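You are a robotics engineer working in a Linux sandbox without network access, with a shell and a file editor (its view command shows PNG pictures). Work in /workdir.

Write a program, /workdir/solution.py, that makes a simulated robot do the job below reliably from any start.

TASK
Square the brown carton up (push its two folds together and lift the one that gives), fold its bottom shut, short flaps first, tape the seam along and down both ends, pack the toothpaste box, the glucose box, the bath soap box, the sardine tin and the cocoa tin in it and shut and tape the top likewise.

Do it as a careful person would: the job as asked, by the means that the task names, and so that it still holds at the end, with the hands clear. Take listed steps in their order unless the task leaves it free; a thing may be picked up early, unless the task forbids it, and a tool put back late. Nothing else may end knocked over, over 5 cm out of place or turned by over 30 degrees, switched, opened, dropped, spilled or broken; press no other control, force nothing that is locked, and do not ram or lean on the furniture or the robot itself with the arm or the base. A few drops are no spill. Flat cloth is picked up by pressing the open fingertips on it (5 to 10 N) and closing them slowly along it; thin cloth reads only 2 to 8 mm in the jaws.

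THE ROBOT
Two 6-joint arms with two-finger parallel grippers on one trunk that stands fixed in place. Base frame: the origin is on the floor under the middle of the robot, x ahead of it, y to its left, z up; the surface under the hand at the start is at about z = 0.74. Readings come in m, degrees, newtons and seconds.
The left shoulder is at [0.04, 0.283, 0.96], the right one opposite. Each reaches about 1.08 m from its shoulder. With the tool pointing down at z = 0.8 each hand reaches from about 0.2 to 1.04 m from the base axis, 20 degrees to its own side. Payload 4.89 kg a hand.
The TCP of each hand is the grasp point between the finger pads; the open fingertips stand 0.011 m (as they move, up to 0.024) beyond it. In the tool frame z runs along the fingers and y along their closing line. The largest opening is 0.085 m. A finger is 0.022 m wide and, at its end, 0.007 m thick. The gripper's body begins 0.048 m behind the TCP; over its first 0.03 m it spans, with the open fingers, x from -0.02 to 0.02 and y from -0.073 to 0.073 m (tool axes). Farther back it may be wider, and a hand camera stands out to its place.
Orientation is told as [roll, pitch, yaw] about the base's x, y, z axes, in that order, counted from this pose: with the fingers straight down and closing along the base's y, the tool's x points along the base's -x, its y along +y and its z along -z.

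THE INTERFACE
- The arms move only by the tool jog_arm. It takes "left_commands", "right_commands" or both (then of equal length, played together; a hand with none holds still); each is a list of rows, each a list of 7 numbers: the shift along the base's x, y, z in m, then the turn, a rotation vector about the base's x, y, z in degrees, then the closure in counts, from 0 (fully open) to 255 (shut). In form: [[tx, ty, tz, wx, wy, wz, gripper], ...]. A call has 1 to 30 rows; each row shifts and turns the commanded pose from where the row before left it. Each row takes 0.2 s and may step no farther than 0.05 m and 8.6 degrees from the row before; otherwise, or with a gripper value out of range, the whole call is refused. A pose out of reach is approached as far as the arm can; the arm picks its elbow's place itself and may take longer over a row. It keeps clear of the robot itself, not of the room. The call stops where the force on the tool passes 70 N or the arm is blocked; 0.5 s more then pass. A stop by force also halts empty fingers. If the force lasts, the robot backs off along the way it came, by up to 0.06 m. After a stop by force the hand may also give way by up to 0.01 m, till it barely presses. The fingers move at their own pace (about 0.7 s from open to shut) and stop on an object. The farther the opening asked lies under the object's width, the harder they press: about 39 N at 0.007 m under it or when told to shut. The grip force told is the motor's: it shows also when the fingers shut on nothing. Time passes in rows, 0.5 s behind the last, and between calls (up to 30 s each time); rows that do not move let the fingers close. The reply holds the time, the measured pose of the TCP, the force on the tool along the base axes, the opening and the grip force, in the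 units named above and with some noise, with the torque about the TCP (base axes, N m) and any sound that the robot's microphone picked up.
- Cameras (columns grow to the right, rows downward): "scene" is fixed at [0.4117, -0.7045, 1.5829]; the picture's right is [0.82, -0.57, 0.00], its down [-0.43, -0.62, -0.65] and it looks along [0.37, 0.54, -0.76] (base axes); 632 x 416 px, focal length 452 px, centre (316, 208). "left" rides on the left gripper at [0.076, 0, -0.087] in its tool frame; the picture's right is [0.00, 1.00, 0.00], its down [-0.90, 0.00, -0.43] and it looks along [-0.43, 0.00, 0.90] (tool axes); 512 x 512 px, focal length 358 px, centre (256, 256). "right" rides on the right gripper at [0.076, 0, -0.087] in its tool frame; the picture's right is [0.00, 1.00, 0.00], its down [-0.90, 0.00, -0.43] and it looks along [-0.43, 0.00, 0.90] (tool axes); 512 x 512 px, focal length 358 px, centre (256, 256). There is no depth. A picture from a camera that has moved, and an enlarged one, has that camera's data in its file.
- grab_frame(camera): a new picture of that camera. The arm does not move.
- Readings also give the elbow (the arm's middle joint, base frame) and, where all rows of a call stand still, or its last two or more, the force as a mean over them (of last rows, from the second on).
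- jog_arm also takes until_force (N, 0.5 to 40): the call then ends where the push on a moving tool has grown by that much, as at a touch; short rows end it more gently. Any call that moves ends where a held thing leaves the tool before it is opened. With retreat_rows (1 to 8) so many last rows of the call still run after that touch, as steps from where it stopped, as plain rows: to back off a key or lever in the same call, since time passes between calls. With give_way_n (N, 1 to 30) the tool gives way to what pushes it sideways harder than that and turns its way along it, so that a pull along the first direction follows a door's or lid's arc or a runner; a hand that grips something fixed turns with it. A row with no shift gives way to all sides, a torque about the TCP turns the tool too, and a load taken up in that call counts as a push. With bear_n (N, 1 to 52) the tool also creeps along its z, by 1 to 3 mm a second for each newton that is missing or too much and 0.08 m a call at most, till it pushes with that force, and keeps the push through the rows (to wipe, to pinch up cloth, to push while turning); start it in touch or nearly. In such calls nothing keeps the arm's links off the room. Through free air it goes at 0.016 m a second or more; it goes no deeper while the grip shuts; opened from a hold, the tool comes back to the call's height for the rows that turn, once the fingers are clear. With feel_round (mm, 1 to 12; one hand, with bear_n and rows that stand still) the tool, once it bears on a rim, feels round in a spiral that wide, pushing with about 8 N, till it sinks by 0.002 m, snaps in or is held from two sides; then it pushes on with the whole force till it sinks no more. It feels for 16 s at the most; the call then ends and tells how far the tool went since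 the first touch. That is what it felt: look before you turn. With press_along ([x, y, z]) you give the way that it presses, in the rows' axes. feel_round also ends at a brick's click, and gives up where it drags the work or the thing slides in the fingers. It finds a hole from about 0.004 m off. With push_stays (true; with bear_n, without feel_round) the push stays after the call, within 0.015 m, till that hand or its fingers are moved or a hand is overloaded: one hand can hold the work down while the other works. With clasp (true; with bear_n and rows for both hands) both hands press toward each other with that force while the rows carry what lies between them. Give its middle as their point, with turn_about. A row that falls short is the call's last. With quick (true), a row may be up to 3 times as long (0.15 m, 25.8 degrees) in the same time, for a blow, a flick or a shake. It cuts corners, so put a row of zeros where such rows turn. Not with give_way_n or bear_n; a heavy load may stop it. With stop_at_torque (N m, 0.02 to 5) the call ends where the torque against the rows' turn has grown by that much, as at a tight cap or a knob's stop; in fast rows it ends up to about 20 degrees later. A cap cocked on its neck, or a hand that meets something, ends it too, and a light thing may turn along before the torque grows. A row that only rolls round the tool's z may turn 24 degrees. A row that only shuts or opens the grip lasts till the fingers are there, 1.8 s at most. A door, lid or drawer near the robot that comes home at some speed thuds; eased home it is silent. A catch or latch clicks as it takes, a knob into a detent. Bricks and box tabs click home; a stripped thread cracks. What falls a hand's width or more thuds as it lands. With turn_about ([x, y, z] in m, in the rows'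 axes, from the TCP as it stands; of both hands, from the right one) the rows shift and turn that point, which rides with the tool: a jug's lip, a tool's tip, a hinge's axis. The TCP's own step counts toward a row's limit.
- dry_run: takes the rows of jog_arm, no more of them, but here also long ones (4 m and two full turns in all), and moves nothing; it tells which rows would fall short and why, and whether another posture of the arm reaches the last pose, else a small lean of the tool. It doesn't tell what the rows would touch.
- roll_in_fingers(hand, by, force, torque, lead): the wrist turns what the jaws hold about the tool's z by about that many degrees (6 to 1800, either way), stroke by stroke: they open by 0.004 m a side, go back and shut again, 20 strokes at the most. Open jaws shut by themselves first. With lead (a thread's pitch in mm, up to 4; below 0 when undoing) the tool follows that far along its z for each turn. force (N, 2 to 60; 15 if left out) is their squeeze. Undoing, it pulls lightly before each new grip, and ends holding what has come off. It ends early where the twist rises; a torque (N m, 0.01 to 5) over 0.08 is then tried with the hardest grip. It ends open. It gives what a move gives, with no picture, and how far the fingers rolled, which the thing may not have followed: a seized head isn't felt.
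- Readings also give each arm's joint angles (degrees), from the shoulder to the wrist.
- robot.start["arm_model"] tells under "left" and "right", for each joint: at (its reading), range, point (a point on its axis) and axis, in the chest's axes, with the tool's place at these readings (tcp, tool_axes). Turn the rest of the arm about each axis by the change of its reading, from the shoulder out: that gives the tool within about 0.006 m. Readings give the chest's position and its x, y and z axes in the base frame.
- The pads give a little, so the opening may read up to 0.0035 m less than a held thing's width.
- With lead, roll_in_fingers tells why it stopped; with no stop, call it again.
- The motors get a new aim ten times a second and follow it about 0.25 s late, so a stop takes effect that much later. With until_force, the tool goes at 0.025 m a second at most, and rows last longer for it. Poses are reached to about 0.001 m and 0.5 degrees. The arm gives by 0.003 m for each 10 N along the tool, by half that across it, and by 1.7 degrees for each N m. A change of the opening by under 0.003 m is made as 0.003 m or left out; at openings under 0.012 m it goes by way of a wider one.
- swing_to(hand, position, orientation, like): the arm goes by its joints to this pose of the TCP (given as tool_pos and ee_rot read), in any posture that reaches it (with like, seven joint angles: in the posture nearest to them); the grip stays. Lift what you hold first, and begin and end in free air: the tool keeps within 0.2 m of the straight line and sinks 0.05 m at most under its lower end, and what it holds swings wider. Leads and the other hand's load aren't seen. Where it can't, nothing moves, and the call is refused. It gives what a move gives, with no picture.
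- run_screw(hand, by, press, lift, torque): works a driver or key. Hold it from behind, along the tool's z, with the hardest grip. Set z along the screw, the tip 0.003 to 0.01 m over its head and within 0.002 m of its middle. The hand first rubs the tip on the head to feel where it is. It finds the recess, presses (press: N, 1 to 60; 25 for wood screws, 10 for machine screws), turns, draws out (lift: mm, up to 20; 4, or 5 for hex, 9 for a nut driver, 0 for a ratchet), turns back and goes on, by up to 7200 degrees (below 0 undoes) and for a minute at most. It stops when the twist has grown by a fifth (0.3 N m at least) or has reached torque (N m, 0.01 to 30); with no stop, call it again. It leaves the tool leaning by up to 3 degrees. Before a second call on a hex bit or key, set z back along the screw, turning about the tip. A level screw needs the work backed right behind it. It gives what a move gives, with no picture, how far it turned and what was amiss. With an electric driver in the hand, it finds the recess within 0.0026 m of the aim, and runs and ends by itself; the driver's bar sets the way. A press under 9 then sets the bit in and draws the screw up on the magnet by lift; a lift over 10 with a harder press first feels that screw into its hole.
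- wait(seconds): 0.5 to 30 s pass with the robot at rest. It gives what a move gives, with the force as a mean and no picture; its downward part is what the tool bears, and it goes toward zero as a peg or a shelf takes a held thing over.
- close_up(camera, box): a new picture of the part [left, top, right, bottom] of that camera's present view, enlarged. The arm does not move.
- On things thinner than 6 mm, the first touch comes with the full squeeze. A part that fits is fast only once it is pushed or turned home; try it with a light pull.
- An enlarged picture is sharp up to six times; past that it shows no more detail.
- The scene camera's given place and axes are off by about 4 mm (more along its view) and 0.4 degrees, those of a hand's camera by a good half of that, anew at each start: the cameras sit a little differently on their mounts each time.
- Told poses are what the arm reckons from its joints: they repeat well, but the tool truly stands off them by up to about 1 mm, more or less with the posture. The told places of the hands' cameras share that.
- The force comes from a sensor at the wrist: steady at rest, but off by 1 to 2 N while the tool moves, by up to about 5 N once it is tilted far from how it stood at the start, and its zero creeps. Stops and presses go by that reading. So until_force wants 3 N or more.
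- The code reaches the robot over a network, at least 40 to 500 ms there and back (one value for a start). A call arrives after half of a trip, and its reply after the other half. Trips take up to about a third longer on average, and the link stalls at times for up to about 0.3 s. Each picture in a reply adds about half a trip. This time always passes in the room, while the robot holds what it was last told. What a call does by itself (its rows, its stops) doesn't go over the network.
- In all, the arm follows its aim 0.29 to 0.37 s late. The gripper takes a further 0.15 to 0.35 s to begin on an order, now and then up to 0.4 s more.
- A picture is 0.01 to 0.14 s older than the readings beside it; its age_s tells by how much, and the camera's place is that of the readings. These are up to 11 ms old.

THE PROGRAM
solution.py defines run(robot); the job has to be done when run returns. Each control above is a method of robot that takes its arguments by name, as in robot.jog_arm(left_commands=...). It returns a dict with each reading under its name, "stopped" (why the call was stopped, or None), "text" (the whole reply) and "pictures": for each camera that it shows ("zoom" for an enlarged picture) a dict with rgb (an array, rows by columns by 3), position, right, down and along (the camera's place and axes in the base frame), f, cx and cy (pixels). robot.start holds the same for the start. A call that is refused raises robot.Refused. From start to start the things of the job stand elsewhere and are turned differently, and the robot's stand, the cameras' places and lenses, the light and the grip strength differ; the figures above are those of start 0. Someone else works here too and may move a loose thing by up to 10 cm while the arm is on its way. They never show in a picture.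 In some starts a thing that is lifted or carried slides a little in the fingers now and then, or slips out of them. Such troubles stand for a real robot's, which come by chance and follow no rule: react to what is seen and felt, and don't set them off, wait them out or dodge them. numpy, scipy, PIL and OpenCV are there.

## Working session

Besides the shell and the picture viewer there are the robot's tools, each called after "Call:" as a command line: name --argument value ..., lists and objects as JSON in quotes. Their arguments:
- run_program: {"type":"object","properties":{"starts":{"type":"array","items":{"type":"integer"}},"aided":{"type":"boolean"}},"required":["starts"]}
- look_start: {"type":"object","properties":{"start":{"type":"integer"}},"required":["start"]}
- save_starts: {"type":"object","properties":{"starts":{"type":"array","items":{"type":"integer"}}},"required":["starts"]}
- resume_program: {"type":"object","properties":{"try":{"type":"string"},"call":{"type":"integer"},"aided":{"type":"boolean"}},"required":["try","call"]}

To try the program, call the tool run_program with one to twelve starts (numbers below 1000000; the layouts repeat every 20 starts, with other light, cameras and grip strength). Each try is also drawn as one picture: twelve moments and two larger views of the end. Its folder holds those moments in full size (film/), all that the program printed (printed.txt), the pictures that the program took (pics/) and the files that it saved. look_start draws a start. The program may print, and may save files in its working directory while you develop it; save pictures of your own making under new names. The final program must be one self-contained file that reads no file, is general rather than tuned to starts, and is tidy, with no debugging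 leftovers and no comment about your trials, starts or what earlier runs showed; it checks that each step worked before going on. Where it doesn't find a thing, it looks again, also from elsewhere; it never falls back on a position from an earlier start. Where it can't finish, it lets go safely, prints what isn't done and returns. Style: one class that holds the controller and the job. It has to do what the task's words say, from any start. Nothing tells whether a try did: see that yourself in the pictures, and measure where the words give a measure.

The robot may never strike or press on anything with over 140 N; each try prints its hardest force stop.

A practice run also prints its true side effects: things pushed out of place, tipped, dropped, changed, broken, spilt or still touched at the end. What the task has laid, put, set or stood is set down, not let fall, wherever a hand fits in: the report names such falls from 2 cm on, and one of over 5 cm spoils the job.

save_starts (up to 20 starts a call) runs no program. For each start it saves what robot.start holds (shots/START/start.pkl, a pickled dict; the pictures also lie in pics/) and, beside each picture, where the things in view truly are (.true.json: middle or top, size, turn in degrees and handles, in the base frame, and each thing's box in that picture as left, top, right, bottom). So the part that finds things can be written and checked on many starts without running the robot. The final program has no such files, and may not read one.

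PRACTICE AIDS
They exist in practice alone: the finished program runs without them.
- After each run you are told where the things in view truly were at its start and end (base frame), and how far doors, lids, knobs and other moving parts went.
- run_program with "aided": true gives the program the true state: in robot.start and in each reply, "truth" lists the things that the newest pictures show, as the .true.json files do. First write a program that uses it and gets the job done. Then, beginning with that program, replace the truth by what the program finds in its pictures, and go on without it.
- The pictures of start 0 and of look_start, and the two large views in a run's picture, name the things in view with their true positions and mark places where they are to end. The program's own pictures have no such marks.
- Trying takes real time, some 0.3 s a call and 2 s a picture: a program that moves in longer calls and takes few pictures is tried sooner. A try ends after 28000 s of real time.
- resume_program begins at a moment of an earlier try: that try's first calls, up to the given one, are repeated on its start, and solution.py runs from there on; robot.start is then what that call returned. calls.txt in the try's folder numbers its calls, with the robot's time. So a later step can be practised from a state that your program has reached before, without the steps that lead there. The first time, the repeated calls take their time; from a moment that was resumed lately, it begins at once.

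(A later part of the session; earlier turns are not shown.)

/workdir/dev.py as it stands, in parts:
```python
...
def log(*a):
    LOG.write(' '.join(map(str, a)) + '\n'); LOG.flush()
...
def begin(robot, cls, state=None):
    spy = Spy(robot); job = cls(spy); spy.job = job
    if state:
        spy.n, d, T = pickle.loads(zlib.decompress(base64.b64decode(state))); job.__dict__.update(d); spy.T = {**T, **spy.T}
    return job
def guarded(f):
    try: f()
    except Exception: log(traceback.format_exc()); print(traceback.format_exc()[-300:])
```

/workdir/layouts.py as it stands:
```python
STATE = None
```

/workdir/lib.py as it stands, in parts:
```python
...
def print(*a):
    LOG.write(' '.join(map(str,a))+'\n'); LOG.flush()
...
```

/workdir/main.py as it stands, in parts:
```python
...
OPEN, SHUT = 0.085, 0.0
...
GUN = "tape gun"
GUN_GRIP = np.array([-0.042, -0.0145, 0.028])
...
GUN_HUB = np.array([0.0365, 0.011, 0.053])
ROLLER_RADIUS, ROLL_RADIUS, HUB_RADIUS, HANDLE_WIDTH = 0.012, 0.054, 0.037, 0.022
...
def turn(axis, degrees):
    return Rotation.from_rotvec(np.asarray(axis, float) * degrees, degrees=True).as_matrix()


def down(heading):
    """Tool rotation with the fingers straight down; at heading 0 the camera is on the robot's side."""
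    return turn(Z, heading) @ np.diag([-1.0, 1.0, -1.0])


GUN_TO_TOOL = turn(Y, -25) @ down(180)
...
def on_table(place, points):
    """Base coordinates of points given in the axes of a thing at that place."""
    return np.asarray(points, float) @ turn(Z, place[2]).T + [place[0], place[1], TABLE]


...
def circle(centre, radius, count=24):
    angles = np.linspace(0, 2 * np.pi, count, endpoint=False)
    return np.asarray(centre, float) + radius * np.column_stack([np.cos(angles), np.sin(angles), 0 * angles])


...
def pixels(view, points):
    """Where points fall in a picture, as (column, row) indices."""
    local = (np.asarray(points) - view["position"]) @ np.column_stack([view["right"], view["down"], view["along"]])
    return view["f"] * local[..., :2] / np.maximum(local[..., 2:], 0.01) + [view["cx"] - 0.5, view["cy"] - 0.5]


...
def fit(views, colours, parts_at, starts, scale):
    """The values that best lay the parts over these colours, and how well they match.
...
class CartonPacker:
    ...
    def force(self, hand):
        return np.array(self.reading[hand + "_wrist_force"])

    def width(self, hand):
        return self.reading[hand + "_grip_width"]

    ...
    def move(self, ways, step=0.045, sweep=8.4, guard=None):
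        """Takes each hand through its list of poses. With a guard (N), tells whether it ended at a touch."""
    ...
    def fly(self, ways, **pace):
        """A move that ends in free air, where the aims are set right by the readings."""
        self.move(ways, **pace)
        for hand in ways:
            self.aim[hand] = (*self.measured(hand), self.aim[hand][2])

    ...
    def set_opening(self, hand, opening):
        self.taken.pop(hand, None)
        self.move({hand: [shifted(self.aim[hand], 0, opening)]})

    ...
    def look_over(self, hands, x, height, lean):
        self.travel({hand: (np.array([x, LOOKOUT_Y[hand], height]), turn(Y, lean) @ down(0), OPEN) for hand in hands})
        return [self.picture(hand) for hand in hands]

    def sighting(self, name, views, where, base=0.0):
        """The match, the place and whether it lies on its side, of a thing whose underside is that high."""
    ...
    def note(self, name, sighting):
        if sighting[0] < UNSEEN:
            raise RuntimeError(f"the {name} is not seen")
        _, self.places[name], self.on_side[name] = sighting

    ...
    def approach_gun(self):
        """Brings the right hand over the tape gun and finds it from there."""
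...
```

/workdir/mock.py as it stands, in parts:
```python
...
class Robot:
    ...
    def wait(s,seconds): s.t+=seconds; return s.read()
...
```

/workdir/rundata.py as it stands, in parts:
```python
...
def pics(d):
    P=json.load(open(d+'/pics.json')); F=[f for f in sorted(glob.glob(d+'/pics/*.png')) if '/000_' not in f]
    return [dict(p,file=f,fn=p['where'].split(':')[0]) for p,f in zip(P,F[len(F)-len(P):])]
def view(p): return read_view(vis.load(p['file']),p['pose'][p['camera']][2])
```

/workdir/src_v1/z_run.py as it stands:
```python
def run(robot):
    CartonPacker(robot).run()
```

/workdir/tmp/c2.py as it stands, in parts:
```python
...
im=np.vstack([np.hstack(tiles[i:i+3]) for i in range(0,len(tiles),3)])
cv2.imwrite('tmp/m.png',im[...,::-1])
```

```bash
cd /workdir; cat dev.py; cat mk.sh lg.sh sub.py rundata.py res.py; ls runs/023_start35 runs/023_start35/pics | head -50
```

```text
import json, traceback, sys, pickle, base64, zlib
np.set_printoptions(precision=4, suppress=True, linewidth=200)
LOG = open('log.txt', 'w')
def log(*a):
    LOG.write(' '.join(map(str, a)) + '\n'); LOG.flush()
def mm(v): return '(' + ','.join(f'{x*1000:.0f}' for x in v) + ')'
class Spy:
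    def __init__(s, robot):
        s.robot = robot; s.start = robot.start; s.Refused = robot.Refused; s.T = {}; s.now = {}; s.n = 0; s.pics = []; s.take(robot.start); s.job = None
    def dump(s):
        with open('states.pkl', 'ab') as f: pickle.dump((s.n, {k: v for k, v in s.job.__dict__.items() if k not in ('robot', 'reading', 'fixed')}, s.T), f)
        if len(s.job.fixed): np.save('fixed.npy', s.job.fixed)
    def take(s, r):
        t = r.get('truth')
        if t:
            t = t['things'] if isinstance(t, dict) else t
            s.now = {x['name'].replace('brown carton ', ''): x for x in t}; s.T.update(s.now)
        return r
    def where(s):
        f = sys._getframe(2); names = []
        while f and len(names) < 6:
            if f.f_code.co_name not in ('move', 'fly', 'follow', '<dictcomp>', '<listcomp>', 'picture', 'set_opening', 'travel'): names.append(f'{f.f_code.co_name}:{f.f_lineno}')
            f = f.f_back
        return names[0]
    def state(s):
        o = []
        for n, t in sorted(s.now.items()):
            k = ''.join(w[0] for w in n.split())
            if 'now' in t and k not in ('bw', 'rw') and abs(t['now'] - (90 if k == 'lw' else 0)) > 1.5: o.append(f"{k}={t['now']:.0f}")
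            elif n == 'brown carton' and 'centre' in t: o.append(f"C{mm(t['centre'])}y{t['yaw']+90:.0f}t{t['tilt']}")
        return ' '.join(o)
    def jog_arm(s, **k):
        s.dump(); r = s.take(s.robot.jog_arm(**k)); s.n += 1
        o = f"{s.n} [{r['time_s']:.0f}] {s.where()}"
        for h in SIDE:
            if h + '_commands' in k or np.linalg.norm(r[h + '_wrist_force']) > 5:
                o += f" {h[0].upper()}{mm(r[h+'_tool_pos'])} F(" + ','.join(f'{x:.1f}' for x in r[h + '_wrist_force']) + f") w{r[h+'_grip_width']*1000:.0f}"
                if h == 'right' and abs(r['right_grip_width'] - .022) < .004: o += f" M{np.linalg.norm(r['right_ft_torque']):.2f}"
        if r['stopped']: o += ' STOP ' + r['stopped'][11:75]
        ex = [l for l in r['text'].split('\n') if not l.startswith(('stops so', 'left_', 'right_', 'time_s', 'chest', 'left j', 'right j', 'stopped'))]
        log(o, ('## ' + ' / '.join(ex)[:230]) if ex else '', s.state()); return r
    def grab_frame(s, camera):
        s.dump(); r = s.take(s.robot.grab_frame(camera=camera)); s.n += 1
        s.pics.append(dict(n=s.n, camera=camera, where=s.where(), truth=s.now, position=list(map(float, r['pictures'][camera]['position'])),
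                           carton=None if s.job.carton is None else list(map(float, s.job.carton)), hinge=s.job.hinge,
                           pose={h: [list(map(float, s.job.reading[h + '_tool_pos'])), list(map(float, s.job.reading[h + '_ee_rot'])), float(s.job.width(h))] for h in SIDE}))
        json.dump(s.pics, open('pics.json', 'w')); return r
    def __getattr__(s, name):
        def call(**k):
            s.dump(); s.n += 1; return s.take(getattr(s.robot, name)(**k))
        return call
NAMES = {'tape gun': 'red tape gun'}
def true_place(T, name):
    t = T[NAMES.get(name, name)]; return np.array([*t['centre'][:2], t['yaw']], float)
def true_carton(T, state):
    t = T['brown carton']; yaw = wrap(t['yaw'] + 90, 180); Q = turn(Z, yaw); c = np.array(t['centre'])
    if state == 'flat': c = c - .085 * Q[:, 1]
    elif state.startswith('lying'): c = c - .085 * np.cos(np.radians(T.get('left wall', {}).get('now', 90))) * Q[:, 1]
    else: c = c + .087 * Q[:, 0] * (1 if c[2] > .84 else -1)
    return np.array([c[0], c[1], yaw])
class Aided(CartonPacker):
    def see_carton(s, views, stages):
        q = super().see_carton(views, stages); e = ''
        try:
            tr = true_carton(s.robot.now, s.stage); e = mm([*((s.carton - tr)[:2] @ turn(Z, tr[2])[:2, :2]), wrap(s.carton[2] - tr[2], 180) / 1000])
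        except Exception: pass
        log('   carton', s.stage, s.carton, f'q{q:.2f}', e); return q
    def sighting(s, name, views, where, base=0.0):
        r = super().sighting(name, views, where, base); log('   thing', name, r[1], 'SIDE' if r[2] else '', f'q{r[0]:.2f}', err(s.robot.T, name, r[1]), where.__name__[:2]); return r
    def hub_offset(s):
        r = super().hub_offset(); log('   hub', np.round(r * 1000, 1)); return r
    def taped(s, views):
        seam = np.array([(0, v, s.hinge) for v in np.linspace(-0.11, 0.11, 12)])
        log('   tape', np.max([tape_contrast(view, s.carton, seam) for view in views], axis=0).round(2), *[tape_contrast(view, s.carton, np.array([(0, side * HALF_V, s.hinge - z) for z in (0.012, 0.025, 0.038, .05)])).round(2) for view, side in zip(views, SIDE.values())])
        return super().taped(views)
    def let_go(s, hands):
        log('   MISHAP', repr(sys.exc_info()[1])[:150]); super().let_go(hands)
    def find_carton(s, *stages):
        r = super().find_carton(*stages); stages == ('top open',) and goods_state(s); return r
def err(T, n, p):
    if 'centre' not in T.get(NAMES.get(n, n), {}): return '?'
    t = true_place(T, n); return mm([p[0] - t[0], p[1] - t[1], 0 if 'cocoa' in n else wrap(p[2] - t[2], 360 if 'gun' in n else 180) / 1000])
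def goods_state(job):
    for n, t in job.robot.now.items():
        if n in GOODS and 'centre' in t: log('     ', n, mm((np.array(t['centre']) - job.at(0, 0, 0)) @ job.axes()), wrap(t['yaw'] - job.carton[2], 180), t['tilt'])
def begin(robot, cls, state=None):
    spy = Spy(robot); job = cls(spy); spy.job = job
    if state:
        spy.n, d, T = pickle.loads(zlib.decompress(base64.b64decode(state))); job.__dict__.update(d); spy.T = {**T, **spy.T}
    return job
def guarded(f):
    try: f()
    except Exception: log(traceback.format_exc()); print(traceback.format_exc()[-300:])
#!/bin/bash
# ./mk.sh [extra files]  -> solution.py ; without arguments the final program
cat src/[a-h]_*.py > main.py
if [ $# -eq 0 ]; then cat main.py src/z_run.py > solution.py; else cat main.py layouts.py dev.py "$@" > solution.py; fi
python3 -m py_compile solution.py && date
#!/bin/bash
# lg.sh RUN START from to
awk -v a=${3:-0} -v b=${4:-9999} '{ if ($1 ~ /^[0-9]+$/ && $2 ~ /^\[/) n=$1; if (n>=a && n<=b && $0 !~ /^  (File|  [a-z~^]|  +[~^])|^Traceback/) print }' runs/$1_start$2/log.txt | grep -v "^    [a-z ~^]" | cut -c1-${W:-210}
def sub(f,a,b):
    t=open(f).read(); assert t.count(a)==1,(f,a,t.count(a)); open(f,'w').write(t.replace(a,b))
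import json,glob,numpy as np,vis
from main import *
def true_carton(T, state):
    t = T['brown carton']; yaw = wrap(t['yaw'] + 90, 180); Q = turn(Z, yaw); c = np.array(t['centre'])
    if state == 'flat': c = c - .085 * Q[:, 1]
    elif state == 'lying': c = c - .085 * np.cos(np.radians(T['left wall']['now'] if 'left wall' in T else 90)) * Q[:, 1]
    else: c = c + .087 * Q[:, 0] * (1 if c[2] > .84 else -1)
    return np.array([c[0], c[1], yaw])
def pics(d):
    P=json.load(open(d+'/pics.json')); F=[f for f in sorted(glob.glob(d+'/pics/*.png')) if '/000_' not in f]
    return [dict(p,file=f,fn=p['where'].split(':')[0]) for p,f in zip(P,F[len(F)-len(P):])]
def view(p): return read_view(vis.load(p['file']),p['pose'][p['camera']][2])
# res.py rundir call -> layouts.py holding the job's state after that call
import sys,pickle,base64,zlib,numpy as np,glob
D=glob.glob(f'runs/{sys.argv[1]}*')[0]; n=int(sys.argv[2]); f=open(D+'/states.pkl','rb')
while True:
    k,d,T=pickle.load(f)
    if k==n: break
d['fixed']=np.load(D+'/fixed.npy')
open('layouts.py','w').write('STATE = %r\n'%base64.b64encode(zlib.compress(pickle.dumps((k,d,T)))).decode())
print(D,k); print([l for l in open(D+'/calls.txt') if l.split()[0].rstrip(':.')==str(n)][:1])
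runs/023_start35:
calls.txt
film
film.png
fixed.npy
log.txt
pics
pics.json
printed.txt
solution.py
states.pkl

runs/023_start35/pics:
000_left.json
000_left.png
000_right.json
000_right.png
000_scene.json
000_scene.png
002_left.json
002_left.png
003_right.json
003_right.png
006_left.json
006_left.png
007_right.json
007_right.png
010_left.json
010_left.png
023_left.json
023_left.png
036_left.json
036_left.png
049_left.json
049_left.png
050_right.json
050_right.png
066_left.json
066_left.png
067_right.json
067_right.png
091_left.json
091_left.png
092_right.json
092_right.png
104_left.json
104_left.png
106_right.json
106_right.png
133_right.json
```

```bash
cd /workdir; for s in 21 23 26 35; do echo == $s; grep -nE "MISHAP|hub|tape|Giving" runs/023_start$s/log.txt | cut -c1-200 | head -50; done
```

```text
== 21
4:   thing tape gun [ 0.8019 -0.5567 -9.7709]  q0.99 ? on
78:   thing tape gun [ 0.7995 -0.5582 -9.8809]  q0.96 (-2,-4,0) on
82:   hub [ 3.  -0.1 -6. ]
84:   hub [ 4.   0.1 -7.2]
87:   hub [ 2.7  1.5 -5.8]
88:90 [163] tape_seam:923 L(562,-84,952) F(0.5,-0.8,18.8) w36 R(703,-486,957) F(-3.2,2.4,-6.3) w22 M0.61  bbf=90 C(511,-225,876)y20t90 fbf=90 lbf=90 rbf=90
100:102 [178] tape_seam:928 L(562,-84,952) F(0.5,-0.6,18.0) w36 R(619,-265,1121) F(-2.1,0.7,-0.1) w22 M0.45 ## heard: rip bbf=90 C(511,-225,876)y20t90 fbf=90 lbf=90 rbf=90
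101:103 [180] tape_seam:931 L(562,-84,952) F(0.6,-0.5,17.9) w36 R(614,-254,1122) F(-2.3,1.5,3.7) w22 M0.52  bbf=90 C(511,-225,876)y20t90 fbf=90 lbf=90 rbf=90
117:119 [203] tape_seam:937 L(634,-93,955) F(-1.3,1.0,17.5) w0 R(485,87,1022) F(-4.3,2.9,-1.8) w22 M0.53  bbf=90 C(513,-224,876)y21t90 fbf=90 lbf=90 rbf=90
118:120 [204] tape_seam:939 L(634,-93,955) F(-1.0,1.3,17.4) w0 R(486,86,1012) F(-4.2,3.2,-2.1) w22 M0.55  bbf=90 C(513,-224,876)y21t90 fbf=90 lbf=90 rbf=90
126:128 [214] tape_seam:945 L(634,-93,955) F(-1.0,1.2,17.4) w0 R(511,19,1028) F(-3.6,4.7,-3.6) w22 M0.57  bbf=90 C(513,-224,876)y21t90 fbf=90 lbf=90 rbf=90
127:129 [215] tape_seam:946 L(634,-93,955) F(-0.9,0.9,17.8) w0 R(506,31,1044) F(-2.8,2.5,-3.4) w22 M0.34  bbf=90 C(513,-224,876)y21t90 fbf=90 lbf=90 rbf=90
128:130 [217] tape_seam:948 L(634,-93,955) F(-0.9,0.9,17.4) w0 R(506,30,1072) F(-2.7,2.7,-3.9) w22 M0.38 ## heard: snap bbf=90 C(513,-224,876)y21t90 fbf=90 lbf=90 rbf=90
129:131 [220] tape_seam:949 L(601,216,1086) F(0.0,-0.3,-0.1) w0 R(506,30,1072) F(-2.7,2.8,-4.0) w22 M0.40  bbf=90 C(514,-224,876)y21t90 fbf=90 lbf=90 rbf=90
136:   thing tape gun [ 0.8012 -0.5603 -9.5536]  q0.97 (-2,-4,0) on
140:   tape [0.58 0.62 0.64 0.66 0.67 0.72 0.75 0.78 0.77 0.72 0.67 0.68] [0.66 0.67 0.7  0.71] [0.69 0.67 0.67 0.64]
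150:   carton lying taped [ 0.6013 -0.1936 19.7513] q0.95 (-1,-2,-0)
165:   MISHAP RuntimeError('the fingers met something at the sardine tin')
198:   MISHAP RuntimeError('nothing is where a hand should press')
228:   MISHAP RuntimeError('nothing is where a hand should press')
332:   thing tape gun [ 0.8012 -0.5605 -9.5496]  q0.96 (-2,-4,0) on
336:   hub [ 3.   0.6 -6. ]
338:   hub [ 4.  -0.1 -7.4]
341:   hub [ 3.2  1.7 -5.8]
342:338 [620] tape_seam:923 L(564,-82,868) F(-0.3,2.3,16.9) w34 R(701,-486,873) F(-2.6,2.8,-6.3) w22 M0.58  bbf=90 btf=90 C(679,-164,792)y19t90 fbf=90 ftf=90 lbf=90 ltf=90
354:350 [636] tape_seam:928 L(564,-82,868) F(-0.2,2.5,17.1) w34 R(621,-263,1038) F(-2.3,1.6,-2.5) w22 M0.24  bbf=90 btf=90 C(679,-164,792)y19t90 fbf=90 ftf=90 lbf=90 ltf=90
355:351 [637] tape_seam:931 L(564,-82,868) F(0.2,2.1,16.8) w34 R(616,-253,1039) F(-2.1,2.0,1.2) w22 M0.39 ## heard: rip bbf=90 btf=90 C(679,-164,792)y19t90 fbf=90 ftf=90 lbf=90 ltf=90
371:367 [660] tape_seam:937 L(638,-91,870) F(-3.7,1.2,19.8) w0 R(492,91,940) F(-4.2,2.9,-2.8) w22 M0.45  bbf=90 btf=90 C(679,-164,792)y19t90 fbf=90 ftf=90 lbf=90 ltf=90 rtf=90
372:368 [661] tape_seam:939 L(638,-91,870) F(-3.5,1.2,20.1) w0 R(493,90,930) F(-4.0,3.0,-2.4) w22 M0.49  bbf=90 btf=90 C(679,-164,792)y19t90 fbf=90 ftf=90 lbf=90 ltf=90 rtf=90
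382:378 [673] tape_seam:945 L(638,-92,870) F(-3.6,1.2,20.5) w0 R(518,21,946) F(-3.5,4.8,-4.0) w22 M0.56 ## heard: rip, snap bbf=90 btf=90 C(679,-164,792)y19t90 fbf=90 ftf=90 lbf=90 ltf=90 rtf=90
383:379 [674] tape_seam:946 L(638,-92,870) F(-3.6,1.0,19.9) w0 R(513,34,962) F(-3.0,2.5,-4.2) w22 M0.36  bbf=90 btf=90 C(679,-164,792)y19t90 fbf=90 ftf=90 lbf=90 ltf=90 rtf=90
384:380 [677] tape_seam:949 L(612,218,1001) F(-0.1,-0.4,-0.1) w0 R(514,34,962) F(-2.7,2.7,-3.6) w22 M0.35  bbf=90 btf=90 C(679,-164,792)y19t90 fbf=90 ftf=90 lbf=90 ltf=90
391:   thing tape gun [ 0.8039 -0.5624 -9.3829]  q0.98 (-1,-4,1) on
395:   tape [0.55 0.55 0.59 0.62 0.66 0.71 0.73 0.76 0.75 0.73 0.68 0.69] [0.6  0.63 0.6  0.57] [0.68 0.65 0.64 0.64]
== 23
4:   thing tape gun [ 0.6307 -0.5835 23.8933]  q0.90 (3,-3,1) on
98:   thing tape gun [ 0.6293 -0.5773 24.0688]  q0.99 (1,4,1) on
102:   hub [ 2.4  5.5 -0.3]
104:   hub [ 2.5  6.  -0.5]
107:   hub [ 3.1  4.7 -4. ]
108:110 [201] tape_seam:923 L(518,-122,951) F(-0.7,2.7,19.3) w36 R(681,-516,956) F(0.2,-0.7,-3.1) w22 M0.16  bbf=90 C(476,-267,876)y23t90 fbf=90 lbf=90 rbf=90
119:121 [217] tape_seam:928 L(518,-122,951) F(-0.4,2.5,19.1) w36 R(589,-298,1121) F(0.6,-0.9,-2.9) w22 M0.33  bbf=90 btf=-2 C(476,-267,876)y23t90 fbf=90 lbf=90 rbf=90
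120:122 [218] tape_seam:931 L(518,-122,951) F(-0.8,2.9,19.3) w36 R(584,-288,1121) F(0.4,-0.6,-2.5) w22 M0.32  bbf=90 btf=-2 C(476,-267,876)y23t90 fbf=90 lbf=90 rbf=90
137:139 [243] tape_seam:937 L(597,-126,954) F(-1.5,4.1,19.9) w0 R(441,48,1022) F(1.3,-0.5,-2.7) w22 M0.44  bbf=90 C(478,-266,876)y23t90 fbf=90 lbf=90 rbf=90
138:140 [244] tape_seam:939 L(597,-126,954) F(-1.6,4.3,20.1) w0 R(441,47,1013) F(1.6,-0.7,-2.7) w22 M0.45  bbf=90 C(478,-266,876)y23t90 fbf=90 lbf=90 rbf=90
147:149 [256] tape_seam:945 L(598,-126,954) F(0.1,2.0,19.7) w0 R(472,-22,1028) F(0.6,2.0,-3.7) w22 M0.72 ## heard: snap bbf=90 C(479,-268,876)y23t90 fbf=90 lbf=90 rbf=90
148:150 [257] tape_seam:946 L(598,-126,954) F(0.1,1.6,19.4) w0 R(466,-10,1044) F(1.3,-0.8,-2.8) w22 M0.35  bbf=90 C(479,-268,876)y23t90 fbf=90 lbf=90 rbf=90
149:151 [260] tape_seam:949 L(553,182,1084) F(-0.3,2.8,1.3) w0  bbf=90 C(482,-266,876)y23t90 fbf=90 lbf=90 rbf=90
156:   thing tape gun [ 0.6281 -0.572  24.5749]  q0.99 (1,3,1) on
160:   tape [0.56 0.6  0.61 0.64 0.66 0.68 0.72 0.75 0.78 0.75 0.73 0.73] [0.62 0.63 0.64 0.64] [0.67 0.65 0.61 0.58]
170:   carton lying taped [ 0.5616 -0.2287 20.9216] q0.99 (2,3,1)
185:   MISHAP RuntimeError('the fingers met something at the sardine tin')
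218:   MISHAP RuntimeError('stopped in row 4 (left hand): the held thing left the tool; the commanded pose is now the measured one')
308:   MISHAP RuntimeError('the toothpaste box does not go into the carton')
336:   MISHAP RuntimeError('the toothpaste box does not go into the carton')
364:   MISHAP RuntimeError('the toothpaste box does not go into the carton')
392:   MISHAP RuntimeError('the toothpaste box does not go into the carton')
420:   MISHAP RuntimeError('the toothpaste box does not go into the carton')
430:   MISHAP RuntimeError('the toothpaste box is still outside')
== 26
4:   thing tape gun [ 0.7257 -0.5314 -1.0172]  q0.99 (1,-1,1) on
65:   thing tape gun [ 0.7259 -0.5313 -1.1052]  q0.99 (1,-1,1) on
69:   hub [ 2.   1.2 -2.3]
71:   hub [ 1.8  2.4 -1.9]
74:   hub [ 1.2  1.3 -2.5]
75:76 [151] tape_seam:923 L(561,-84,952) F(0.0,-1.3,19.4) w36 R(718,-483,957) F(2.6,-1.0,-5.0) w22 M0.37  bbf=90 C(517,-229,876)y23t90 fbf=90 lbf=90 rbf=90
86:87 [167] tape_seam:928 L(561,-83,952) F(0.5,-1.4,19.5) w36 R(627,-262,1121) F(1.4,-0.5,-4.0) w22 M0.24  bbf=90 C(517,-229,876)y23t90 fbf=90 lbf=90 rbf=90
87:88 [168] tape_seam:931 L(561,-83,952) F(0.4,-0.8,20.1) w36 R(623,-252,1121) F(1.8,-0.9,-3.1) w22 M0.28  bbf=90 C(517,-229,876)y23t90 fbf=90 lbf=90 rbf=90
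105:106 [194] tape_seam:937 L(638,-90,954) F(-1.5,0.6,21.4) w0 R(483,87,1022) F(1.9,-0.9,-4.4) w22 M0.31  bbf=90 C(519,-229,876)y23t90 fbf=90 lbf=90 rbf=90
106:107 [195] tape_seam:939 L(638,-90,954) F(-1.7,0.7,21.8) w0 R(484,86,1013) F(1.6,-0.8,-4.1) w22 M0.33  bbf=90 C(519,-229,876)y23t90 fbf=90 lbf=90 rbf=90
118:119 [210] tape_seam:945 L(638,-91,954) F(-1.4,0.7,21.5) w0 R(514,14,1029) F(1.8,1.4,-5.6) w22 M0.61 ## heard: snap bbf=90 C(519,-229,876)y23t90 fbf=90 lbf=90 rbf=90
119:120 [211] tape_seam:946 L(638,-91,954) F(-1.5,0.5,21.4) w0 R(508,27,1044) F(1.6,-0.2,-5.2) w22 M0.24  bbf=90 C(519,-229,876)y23t90 fbf=90 lbf=90 rbf=90
120:121 [214] tape_seam:949 L(598,217,1084) F(-1.7,-0.4,1.2) w0 R(509,27,1045) F(1.8,0.0,-4.8) w22 M0.23  bbf=90 C(521,-229,876)y23t90 fbf=90 lbf=90 rbf=90
127:   thing tape gun [ 0.727  -0.5284 -0.7571]  q0.99 (1,-1,0) on
131:   tape [0.62 0.62 0.63 0.66 0.69 0.69 0.73 0.76 0.75 0.74 0.68 0.68] [0.62 0.66 0.68 0.69] [0.59 0.58 0.59 0.57]
141:   carton lying taped [ 0.6012 -0.191  20.8142] q0.98 (-0,-0,1)
257:   thing tape gun [ 0.7268 -0.5285 -0.7222]  q0.99 (1,-2,0) on
261:   hub [ 2.1  2.1 -0.9]
263:   hub [ 2.1  2.6 -1.4]
266:   hub [ 1.2  0.9 -2.7]
267:266 [540] tape_seam:923 L(563,-82,867) F(-0.1,2.0,18.7) w37 R(710,-481,874) F(3.2,-1.4,-5.4) w22 M0.49  bbf=90 btf=90 C(680,-162,792)y20t90 fbf=90 ftf=90 lbf=90 ltf=90
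280:279 [557] tape_seam:928 L(563,-82,867) F(0.1,1.8,18.6) w37 R(626,-259,1038) F(1.4,-0.9,-4.7) w22 M0.31  bbf=90 btf=90 C(680,-162,792)y20t90 fbf=90 ftf=90 lbf=90 ltf=90
281:280 [558] tape_seam:931 L(563,-82,867) F(-0.4,1.6,18.2) w37 R(622,-249,1038) F(1.0,-0.7,-4.8) w22 M0.28  bbf=90 btf=90 C(680,-162,792)y20t90 fbf=90 ftf=90 lbf=90 ltf=90
298:297 [584] tape_seam:937 L(642,-87,870) F(-5.1,0.0,18.1) w0 R(493,92,940) F(1.8,-0.9,-4.3) w22 M0.35  bbf=90 btf=90 C(680,-162,792)y20t90 fbf=90 ftf=90 lbf=90 ltf=90 rtf=90
299:298 [585] tape_seam:939 L(642,-87,870) F(-4.6,0.5,19.0) w0 R(494,92,930) F(1.1,-1.1,-3.2) w22 M0.42  bbf=90 btf=90 C(680,-162,792)y20t90 fbf=90 ftf=90 lbf=90 ltf=90 rtf=90
310:309 [598] tape_seam:945 L(642,-87,870) F(-4.2,0.0,19.0) w0 R(521,21,946) F(1.3,0.6,-4.0) w22 M0.43 ## heard: rip, snap bbf=90 btf=90 C(680,-162,792)y20t90 fbf=90 ftf=90 lbf=90 ltf=90 rtf=90
311:310 [599] tape_seam:946 L(642,-87,870) F(-3.6,0.0,18.5) w0 R(516,34,961) F(1.8,-0.5,-3.9) w22 M0.30  bbf=90 btf=90 C(680,-162,792)y20t90 fbf=90 ftf=90 lbf=90 ltf=90 rtf=90
312:311 [602] tape_seam:949 L(610,222,1002) F(-1.7,-0.6,1.2) w0  bbf=90 btf=90 C(680,-162,792)y20t90 fbf=90 ftf=90 lbf=90 ltf=90
319:   thing tape gun [ 0.7321 -0.5287 -0.3035]  q0.99 (1,-1,1) on
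323:   tape [0.59 0.58 0.61 0.64 0.69 0.71 0.74 0.77 0.78 0.76 0.7  0.69] [0.59 0.54 0.47 0.44] [0.69 0.66 0.62 0.63]
== 35
4:   thing tape gun [ 0.6734 -0.697   9.6044]  q0.93 ? on
107:   thing tape gun [ 0.674  -0.7044 10.0253]  q0.99 (0,-3,0) on
111:   hub [ 1.4 -0.  -3.1]
113:   hub [ 2.7  0.3 -4.1]
116:   hub [ 4.6 -1.7 -8.1]
117:   MISHAP RuntimeError('the tape gun has slid in the fingers')
128:   thing tape gun [ 0.6754 -0.7051 10.2321]  q0.99 (0,-3,0) on
132:   hub [ 2.3  0.7 -2.6]
134:   hub [ 4.9  0.5 -7.3]
135:   MISHAP RuntimeError('the tape gun has slid in the fingers')
145:   thing tape gun [ 0.675  -0.7054  9.8482]  q0.99 (-0,-3,-0) on
149:   hub [ 2.5  0.4 -3.3]
151:   hub [ 3.3  0.4 -4.1]
154:   hub [ 7.  -1.5 -9.7]
155:   MISHAP RuntimeError('the tape gun has slid in the fingers')
166:   thing tape gun [ 0.6766 -0.7053 10.2286]  q0.99 (1,-3,0) on
170:   hub [ 2.2  0.4 -2.5]
172:   hub [ 3.2 -0.1 -4.2]
175:   hub [ 5.5 -1.5 -8.5]
176:   MISHAP RuntimeError('the tape gun has slid in the fingers')
186:   MISHAP RuntimeError('the tape gun does not stay in the fingers')
191:   thing tape gun [ 0.6764 -0.7052  9.7679]  q0.99 (0,-3,-0) on
195:   tape [-0.02  0.    0.01  0.01  0.02 -0.22 -0.1   0.09 -0.    0.01 -0.   -0.02] [-0.01 -0.   -0.01  0.01] [0.02 0.01 0.   0.  ]
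209:   thing tape gun [ 0.6764 -0.7051  9.6931]  q0.99 (0,-3,-0) on
213:   hub [ 1.7  0.6 -2.9]
215:   hub [ 2.9 -0.  -4.9]
218:   hub [  6.1  -1.9 -10.7]
219:   MISHAP RuntimeError('the tape gun has slid in the fingers')
230:   thing tape gun [ 0.6785 -0.7058  9.59  ]  q0.99 (-0,-3,-0) on
234:   hub [ 2.6  0.4 -2.6]
236:   hub [ 3.7  0.2 -2.8]
239:   hub [ 7.5 -1.9 -9. ]
240:   MISHAP RuntimeError('the tape gun has slid in the fingers')
251:   thing tape gun [ 0.6791 -0.7056  9.2768]  q0.99 (0,-4,0) on
255:   hub [ 1.8  0.3 -2.7]
257:   hub [ 2.3  0.3 -3.2]
260:   hub [ 5.  -2.1 -8. ]
261:   MISHAP RuntimeError('the tape gun has slid in the fingers')
272:   thing tape gun [ 0.6787 -0.7054  9.7155]  q0.99 (-0,-3,-0) on
276:   hub [ 2.5  0.3 -2.5]
278:   hub [ 4.9  0.2 -6.4]
279:   MISHAP RuntimeError('the tape gun has slid in the fingers')
288:   MISHAP RuntimeError('the tape gun does not stay in the fingers')
293:   thing tape gun [ 0.6781 -0.7057  9.2683]  q0.99 (0,-4,0) on
297:   tape [-0.05  0.01  0.03  0.01  0.02 -0.23 -0.02  0.06 -0.    0.   -0.   -0.01] [0. 0. 0. 0.] [ 0.   -0.   -0.01 -0.02]
311:   thing tape gun [ 0.678  -0.7057  9.311 ]  q0.99 (0,-4,0) on
315:   hub [ 2.3  0.1 -2.2]
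317:   hub [ 3.4  0.1 -4.5]
320:   hub [  8.3  -1.4 -12. ]
321:   MISHAP RuntimeError('the tape gun has slid in the fingers')
```

```bash
cd /workdir; W=230 ./lg.sh 023 35 100 120; python3 - <<'E'
import rundata
P=rundata.pics('runs/023_start35')
L=[p for p in P if p['fn'] in('hub_offset',)]
print([(p['n'],p['file']) for p in L[:6]])
print(set(p['fn'] for p in P))
E
```

```text
100 [194] fold_flaps:796 L(564,-81,981) F(3.9,1.0,11.5) w47 R(613,-305,952) F(-6.0,-7.9,1.3) w4  bbf=60 C(513,-223,877)y22t90 fbf=69 lbf=88 rbf=88
101 [196] fold_flaps:798 L(563,-82,981) F(1.5,-0.9,11.4) w45 R(612,-305,957) F(-3.3,-5.7,1.1) w18  bbf=61 C(512,-224,876)y21t90 fbf=69 lbf=89 rbf=88
102 [199] fold_flaps:799 L(563,-82,981) F(2.0,-1.1,9.7) w44 R(633,-380,1036) F(0.0,-1.2,1.1) w85  bbf=61 C(512,-224,877)y21t90 fbf=69 lbf=89 rbf=88
103 [200] fold_flaps:800 L(559,-83,957) F(1.0,-0.7,11.2) w35  bbf=86 C(512,-224,876)y21t90 fbf=87 lbf=90 rbf=90
104 [202] fold_flaps:801 L(559,-83,952) F(-0.1,-0.4,20.8) w36  bbf=90 C(513,-224,876)y21t90 fbf=90 lbf=90 rbf=90
105 [204] watch_carton:583 L(559,-83,952) F(0.4,0.0,20.9) w36 R(658,-359,1037) F(-0.8,-0.4,0.7) w85  bbf=90 C(513,-224,876)y21t90 fbf=90 lbf=90 rbf=90
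   carton bottom shut [ 0.5911 -0.191  21.0628] q0.97 (-2,3,0)
107 [211] approach_gun:822 L(559,-83,952) F(0.4,0.2,20.9) w36 R(641,-634,1023) F(-0.7,2.3,1.2) w60  bbf=90 C(513,-224,876)y21t90 fbf=90 ftf=3 lbf=90 rbf=90
108 [214] approach_gun:822 L(559,-83,952) F(0.2,-0.1,20.7) w36 R(635,-721,896) F(-0.4,2.8,1.7) w60  bbf=90 C(513,-224,876)y21t90 fbf=90 lbf=90 rbf=90
   thing tape gun [ 0.674  -0.7044 10.0253]  q0.99 (0,-3,0) on
110 [216] take_gun:835 L(559,-83,952) F(0.7,-1.1,20.2) w36 R(635,-726,818) F(-1.9,3.0,1.0) w60  bbf=90 C(513,-224,876)y21t90 fbf=90 lbf=90 rbf=90
111 [219] take_gun:836 L(559,-83,952) F(0.0,0.0,21.1) w36 R(636,-726,768) F(-0.3,2.2,1.6) w60  bbf=90 C(513,-224,876)y21t90 fbf=90 lbf=90 rbf=90
112 [221] take_gun:838 L(559,-83,952) F(0.5,-0.4,20.6) w36 R(635,-726,769) F(0.9,2.1,4.5) w22 M0.36  bbf=90 C(513,-224,876)y21t90 fbf=90 lbf=90 rbf=90
   hub [ 1.4 -0.  -3.1]
114 [223] take_gun:845 L(559,-83,952) F(0.2,-0.5,20.7) w36 R(635,-726,798) F(-0.6,1.9,-3.1) w22 M0.50  bbf=90 C(513,-224,876)y21t90 fbf=90 lbf=90 rbf=90
   hub [ 2.7  0.3 -4.1]
116 [230] ready_gun:860 L(560,-83,952) F(0.6,0.2,20.7) w36 R(707,-575,1071) F(-2.5,3.1,-1.4) w22 M0.84  bbf=90 C(513,-224,876)y21t90 fbf=90 lbf=90 rbf=90
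117 [234] ready_gun:860 L(560,-83,952) F(-0.1,-0.5,21.1) w36 R(710,-496,957) F(-3.6,3.8,-1.8) w22 M0.91  bbf=90 C(513,-224,876)y21t90 fbf=90 lbf=90 rbf=90
   hub [ 4.6 -1.7 -8.1]
   MISHAP RuntimeError('the tape gun has slid in the fingers')
119 [236] let_go:1197 L(560,-83,952) F(0.4,-0.3,20.8) w36 R(709,-496,957) F(-3.1,2.7,-1.4) w22 M0.79  bbf=90 C(513,-224,876)y21t90 fbf=90 lbf=90 rbf=90
120 [243] return_gun:875 L(560,-83,952) F(0.6,-0.3,20.8) w36 R(707,-575,1070) F(-1.4,3.4,-2.0) w22 M0.84  bbf=90 C(513,-224,876)y21t90 fbf=90 lbf=90 rbf=90
[(113, 'runs/023_start35/pics/141_right.png'), (115, 'runs/023_start35/pics/143_right.png'), (118, 'runs/023_start35/pics/147_right.png'), (133, 'runs/023_start35/pics/164_right.png'), (135, 'runs/023_start35/pics/167_right.png'), (149, 'runs/023_start35/pics/182_right.png')]
{'watch_carton', 'hub_offset', 'find_thing', 'find_carton', 'look_over'}
```

```bash
cd /workdir; cat > tmp/h1.py <<'E'
import sys; sys.path.insert(0,'.')
import rundata, numpy as np, cv2
from main import *
def go(d,k,out):
    P=[p for p in rundata.pics(d) if p['fn']=='hub_offset'][:k]
    ims=[]
    for p in P:
        v=rundata.view(p); pos=np.array(p['pose']['right'][0]); R=Rotation.from_euler('xyz',p['pose']['right'][1],degrees=True).as_matrix()@down(0)
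        gun=R@GUN_TO_TOOL.T; disc=pos+(circle(GUN_HUB,HUB_RADIUS,48)-GUN_GRIP)@gun.T
        o,q=fit([v],("red","pink"),lambda s:[disc+gun@s],[[np.zeros(3)]],(.004,)*3)
        im=v['rgb'][...,::-1].copy()
        cv2.polylines(im,[pixels(v,disc+gun@o).round().astype(np.int32)],True,(0,255,255),1)
        cv2.polylines(im,[pixels(v,disc).round().astype(np.int32)],True,(255,255,0),1)
        cv2.putText(im,f"{p['n']} {np.round(o*1000,1)} {q:.2f}",(5,500),0,.6,(255,255,255),2)
        ims.append(im)
    while len(ims)%3: ims.append(0*ims[0])
    cv2.imwrite(out,np.vstack([np.hstack(ims[i:i+3]) for i in range(0,len(ims),3)]))
go(sys.argv[1],int(sys.argv[2]),'tmp/m.png')
E
python3 tmp/h1.py runs/023_start35 6
```

```text
(no output)
```

View /workdir/tmp/m.png

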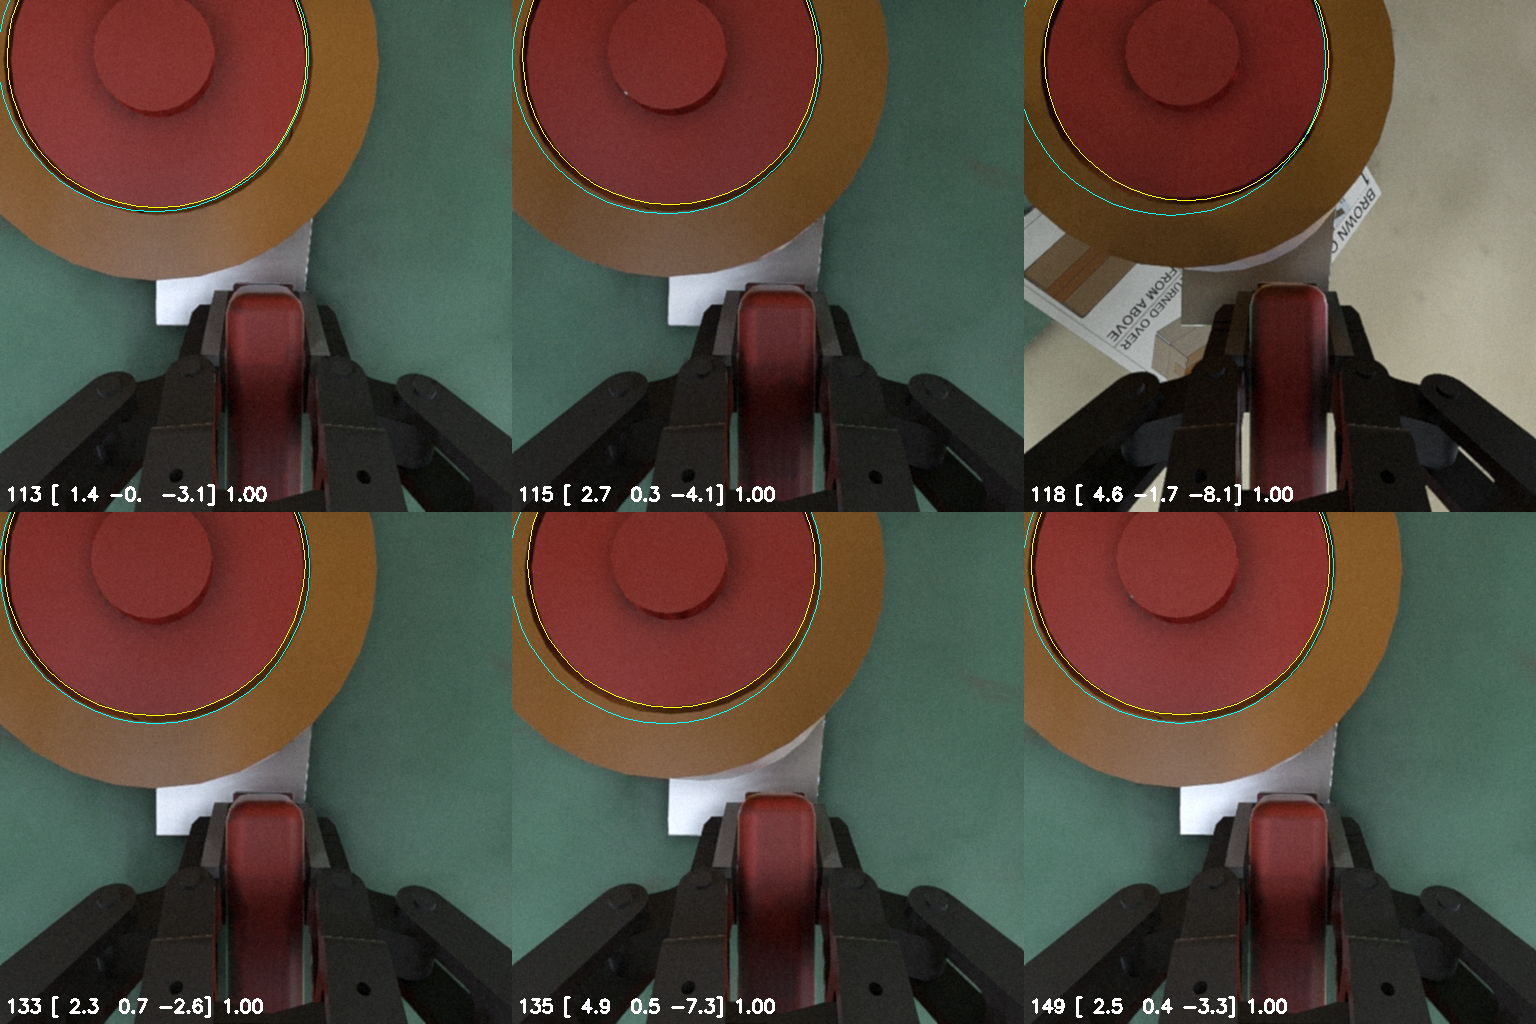

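```bash
cd /workdir; echo > layouts.py
cat > e11.py <<'E'
def run(robot):
    j = begin(robot, Aided)
    def body():
        j.near_edge, j.left_edge = 0.3, 0.0
        j.note(GUN, j.sighting(GUN, j.look_over(['right'], .56, 1.2, 5), j.on_the_table))
        j.approach_gun()
        def pose(x, z, tilt, opening, lift=0):
            p = j.places[GUN]
            return on_table(p, [x, -0.0145, z + lift]), turn(Z, p[2]) @ turn(Y, -tilt) @ down(180), opening
        def still():
            j.reading.update(j.robot.wait(seconds=0.5))
            Q = turn(Z, j.places[GUN][2])
            return np.array(j.reading['right_ft_torque']) @ Q, j.force('right') @ Q
        for x, z, tilt in [(-.042, .028, 25), (-.042, .032, 25), (-.042, .037, 25), (-.042, .043, 25), (-.042, .026, 3), (-.042, .029, 40), (-.042, .034, 40)]:
            j.fly({'right': [pose(x, z, tilt, .05, .01), pose(x, z, tilt, .05)]}, step=.03)
            m0, f0 = still()
            j.set_opening('right', SHUT)
            out = []
            for extra in (3, 7):
                j.move({'right': [pose(x, z, tilt - extra, SHUT)]}, sweep=1.5)
                m, f = still(); out.append(f'M{np.round(m - m0, 2)} F{np.round(f - f0, 1)}')
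            log('CAP', x, z, tilt, 'grip', j.reading['right_grip_force'], j.width('right'), *out)
            j.set_opening('right', .05)
        j.fly({'right': [pose(-.042, .028, 25, .05, .1)]})
    guarded(body)
E
./mk.sh e11.py
```

```text
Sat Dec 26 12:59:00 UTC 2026
```

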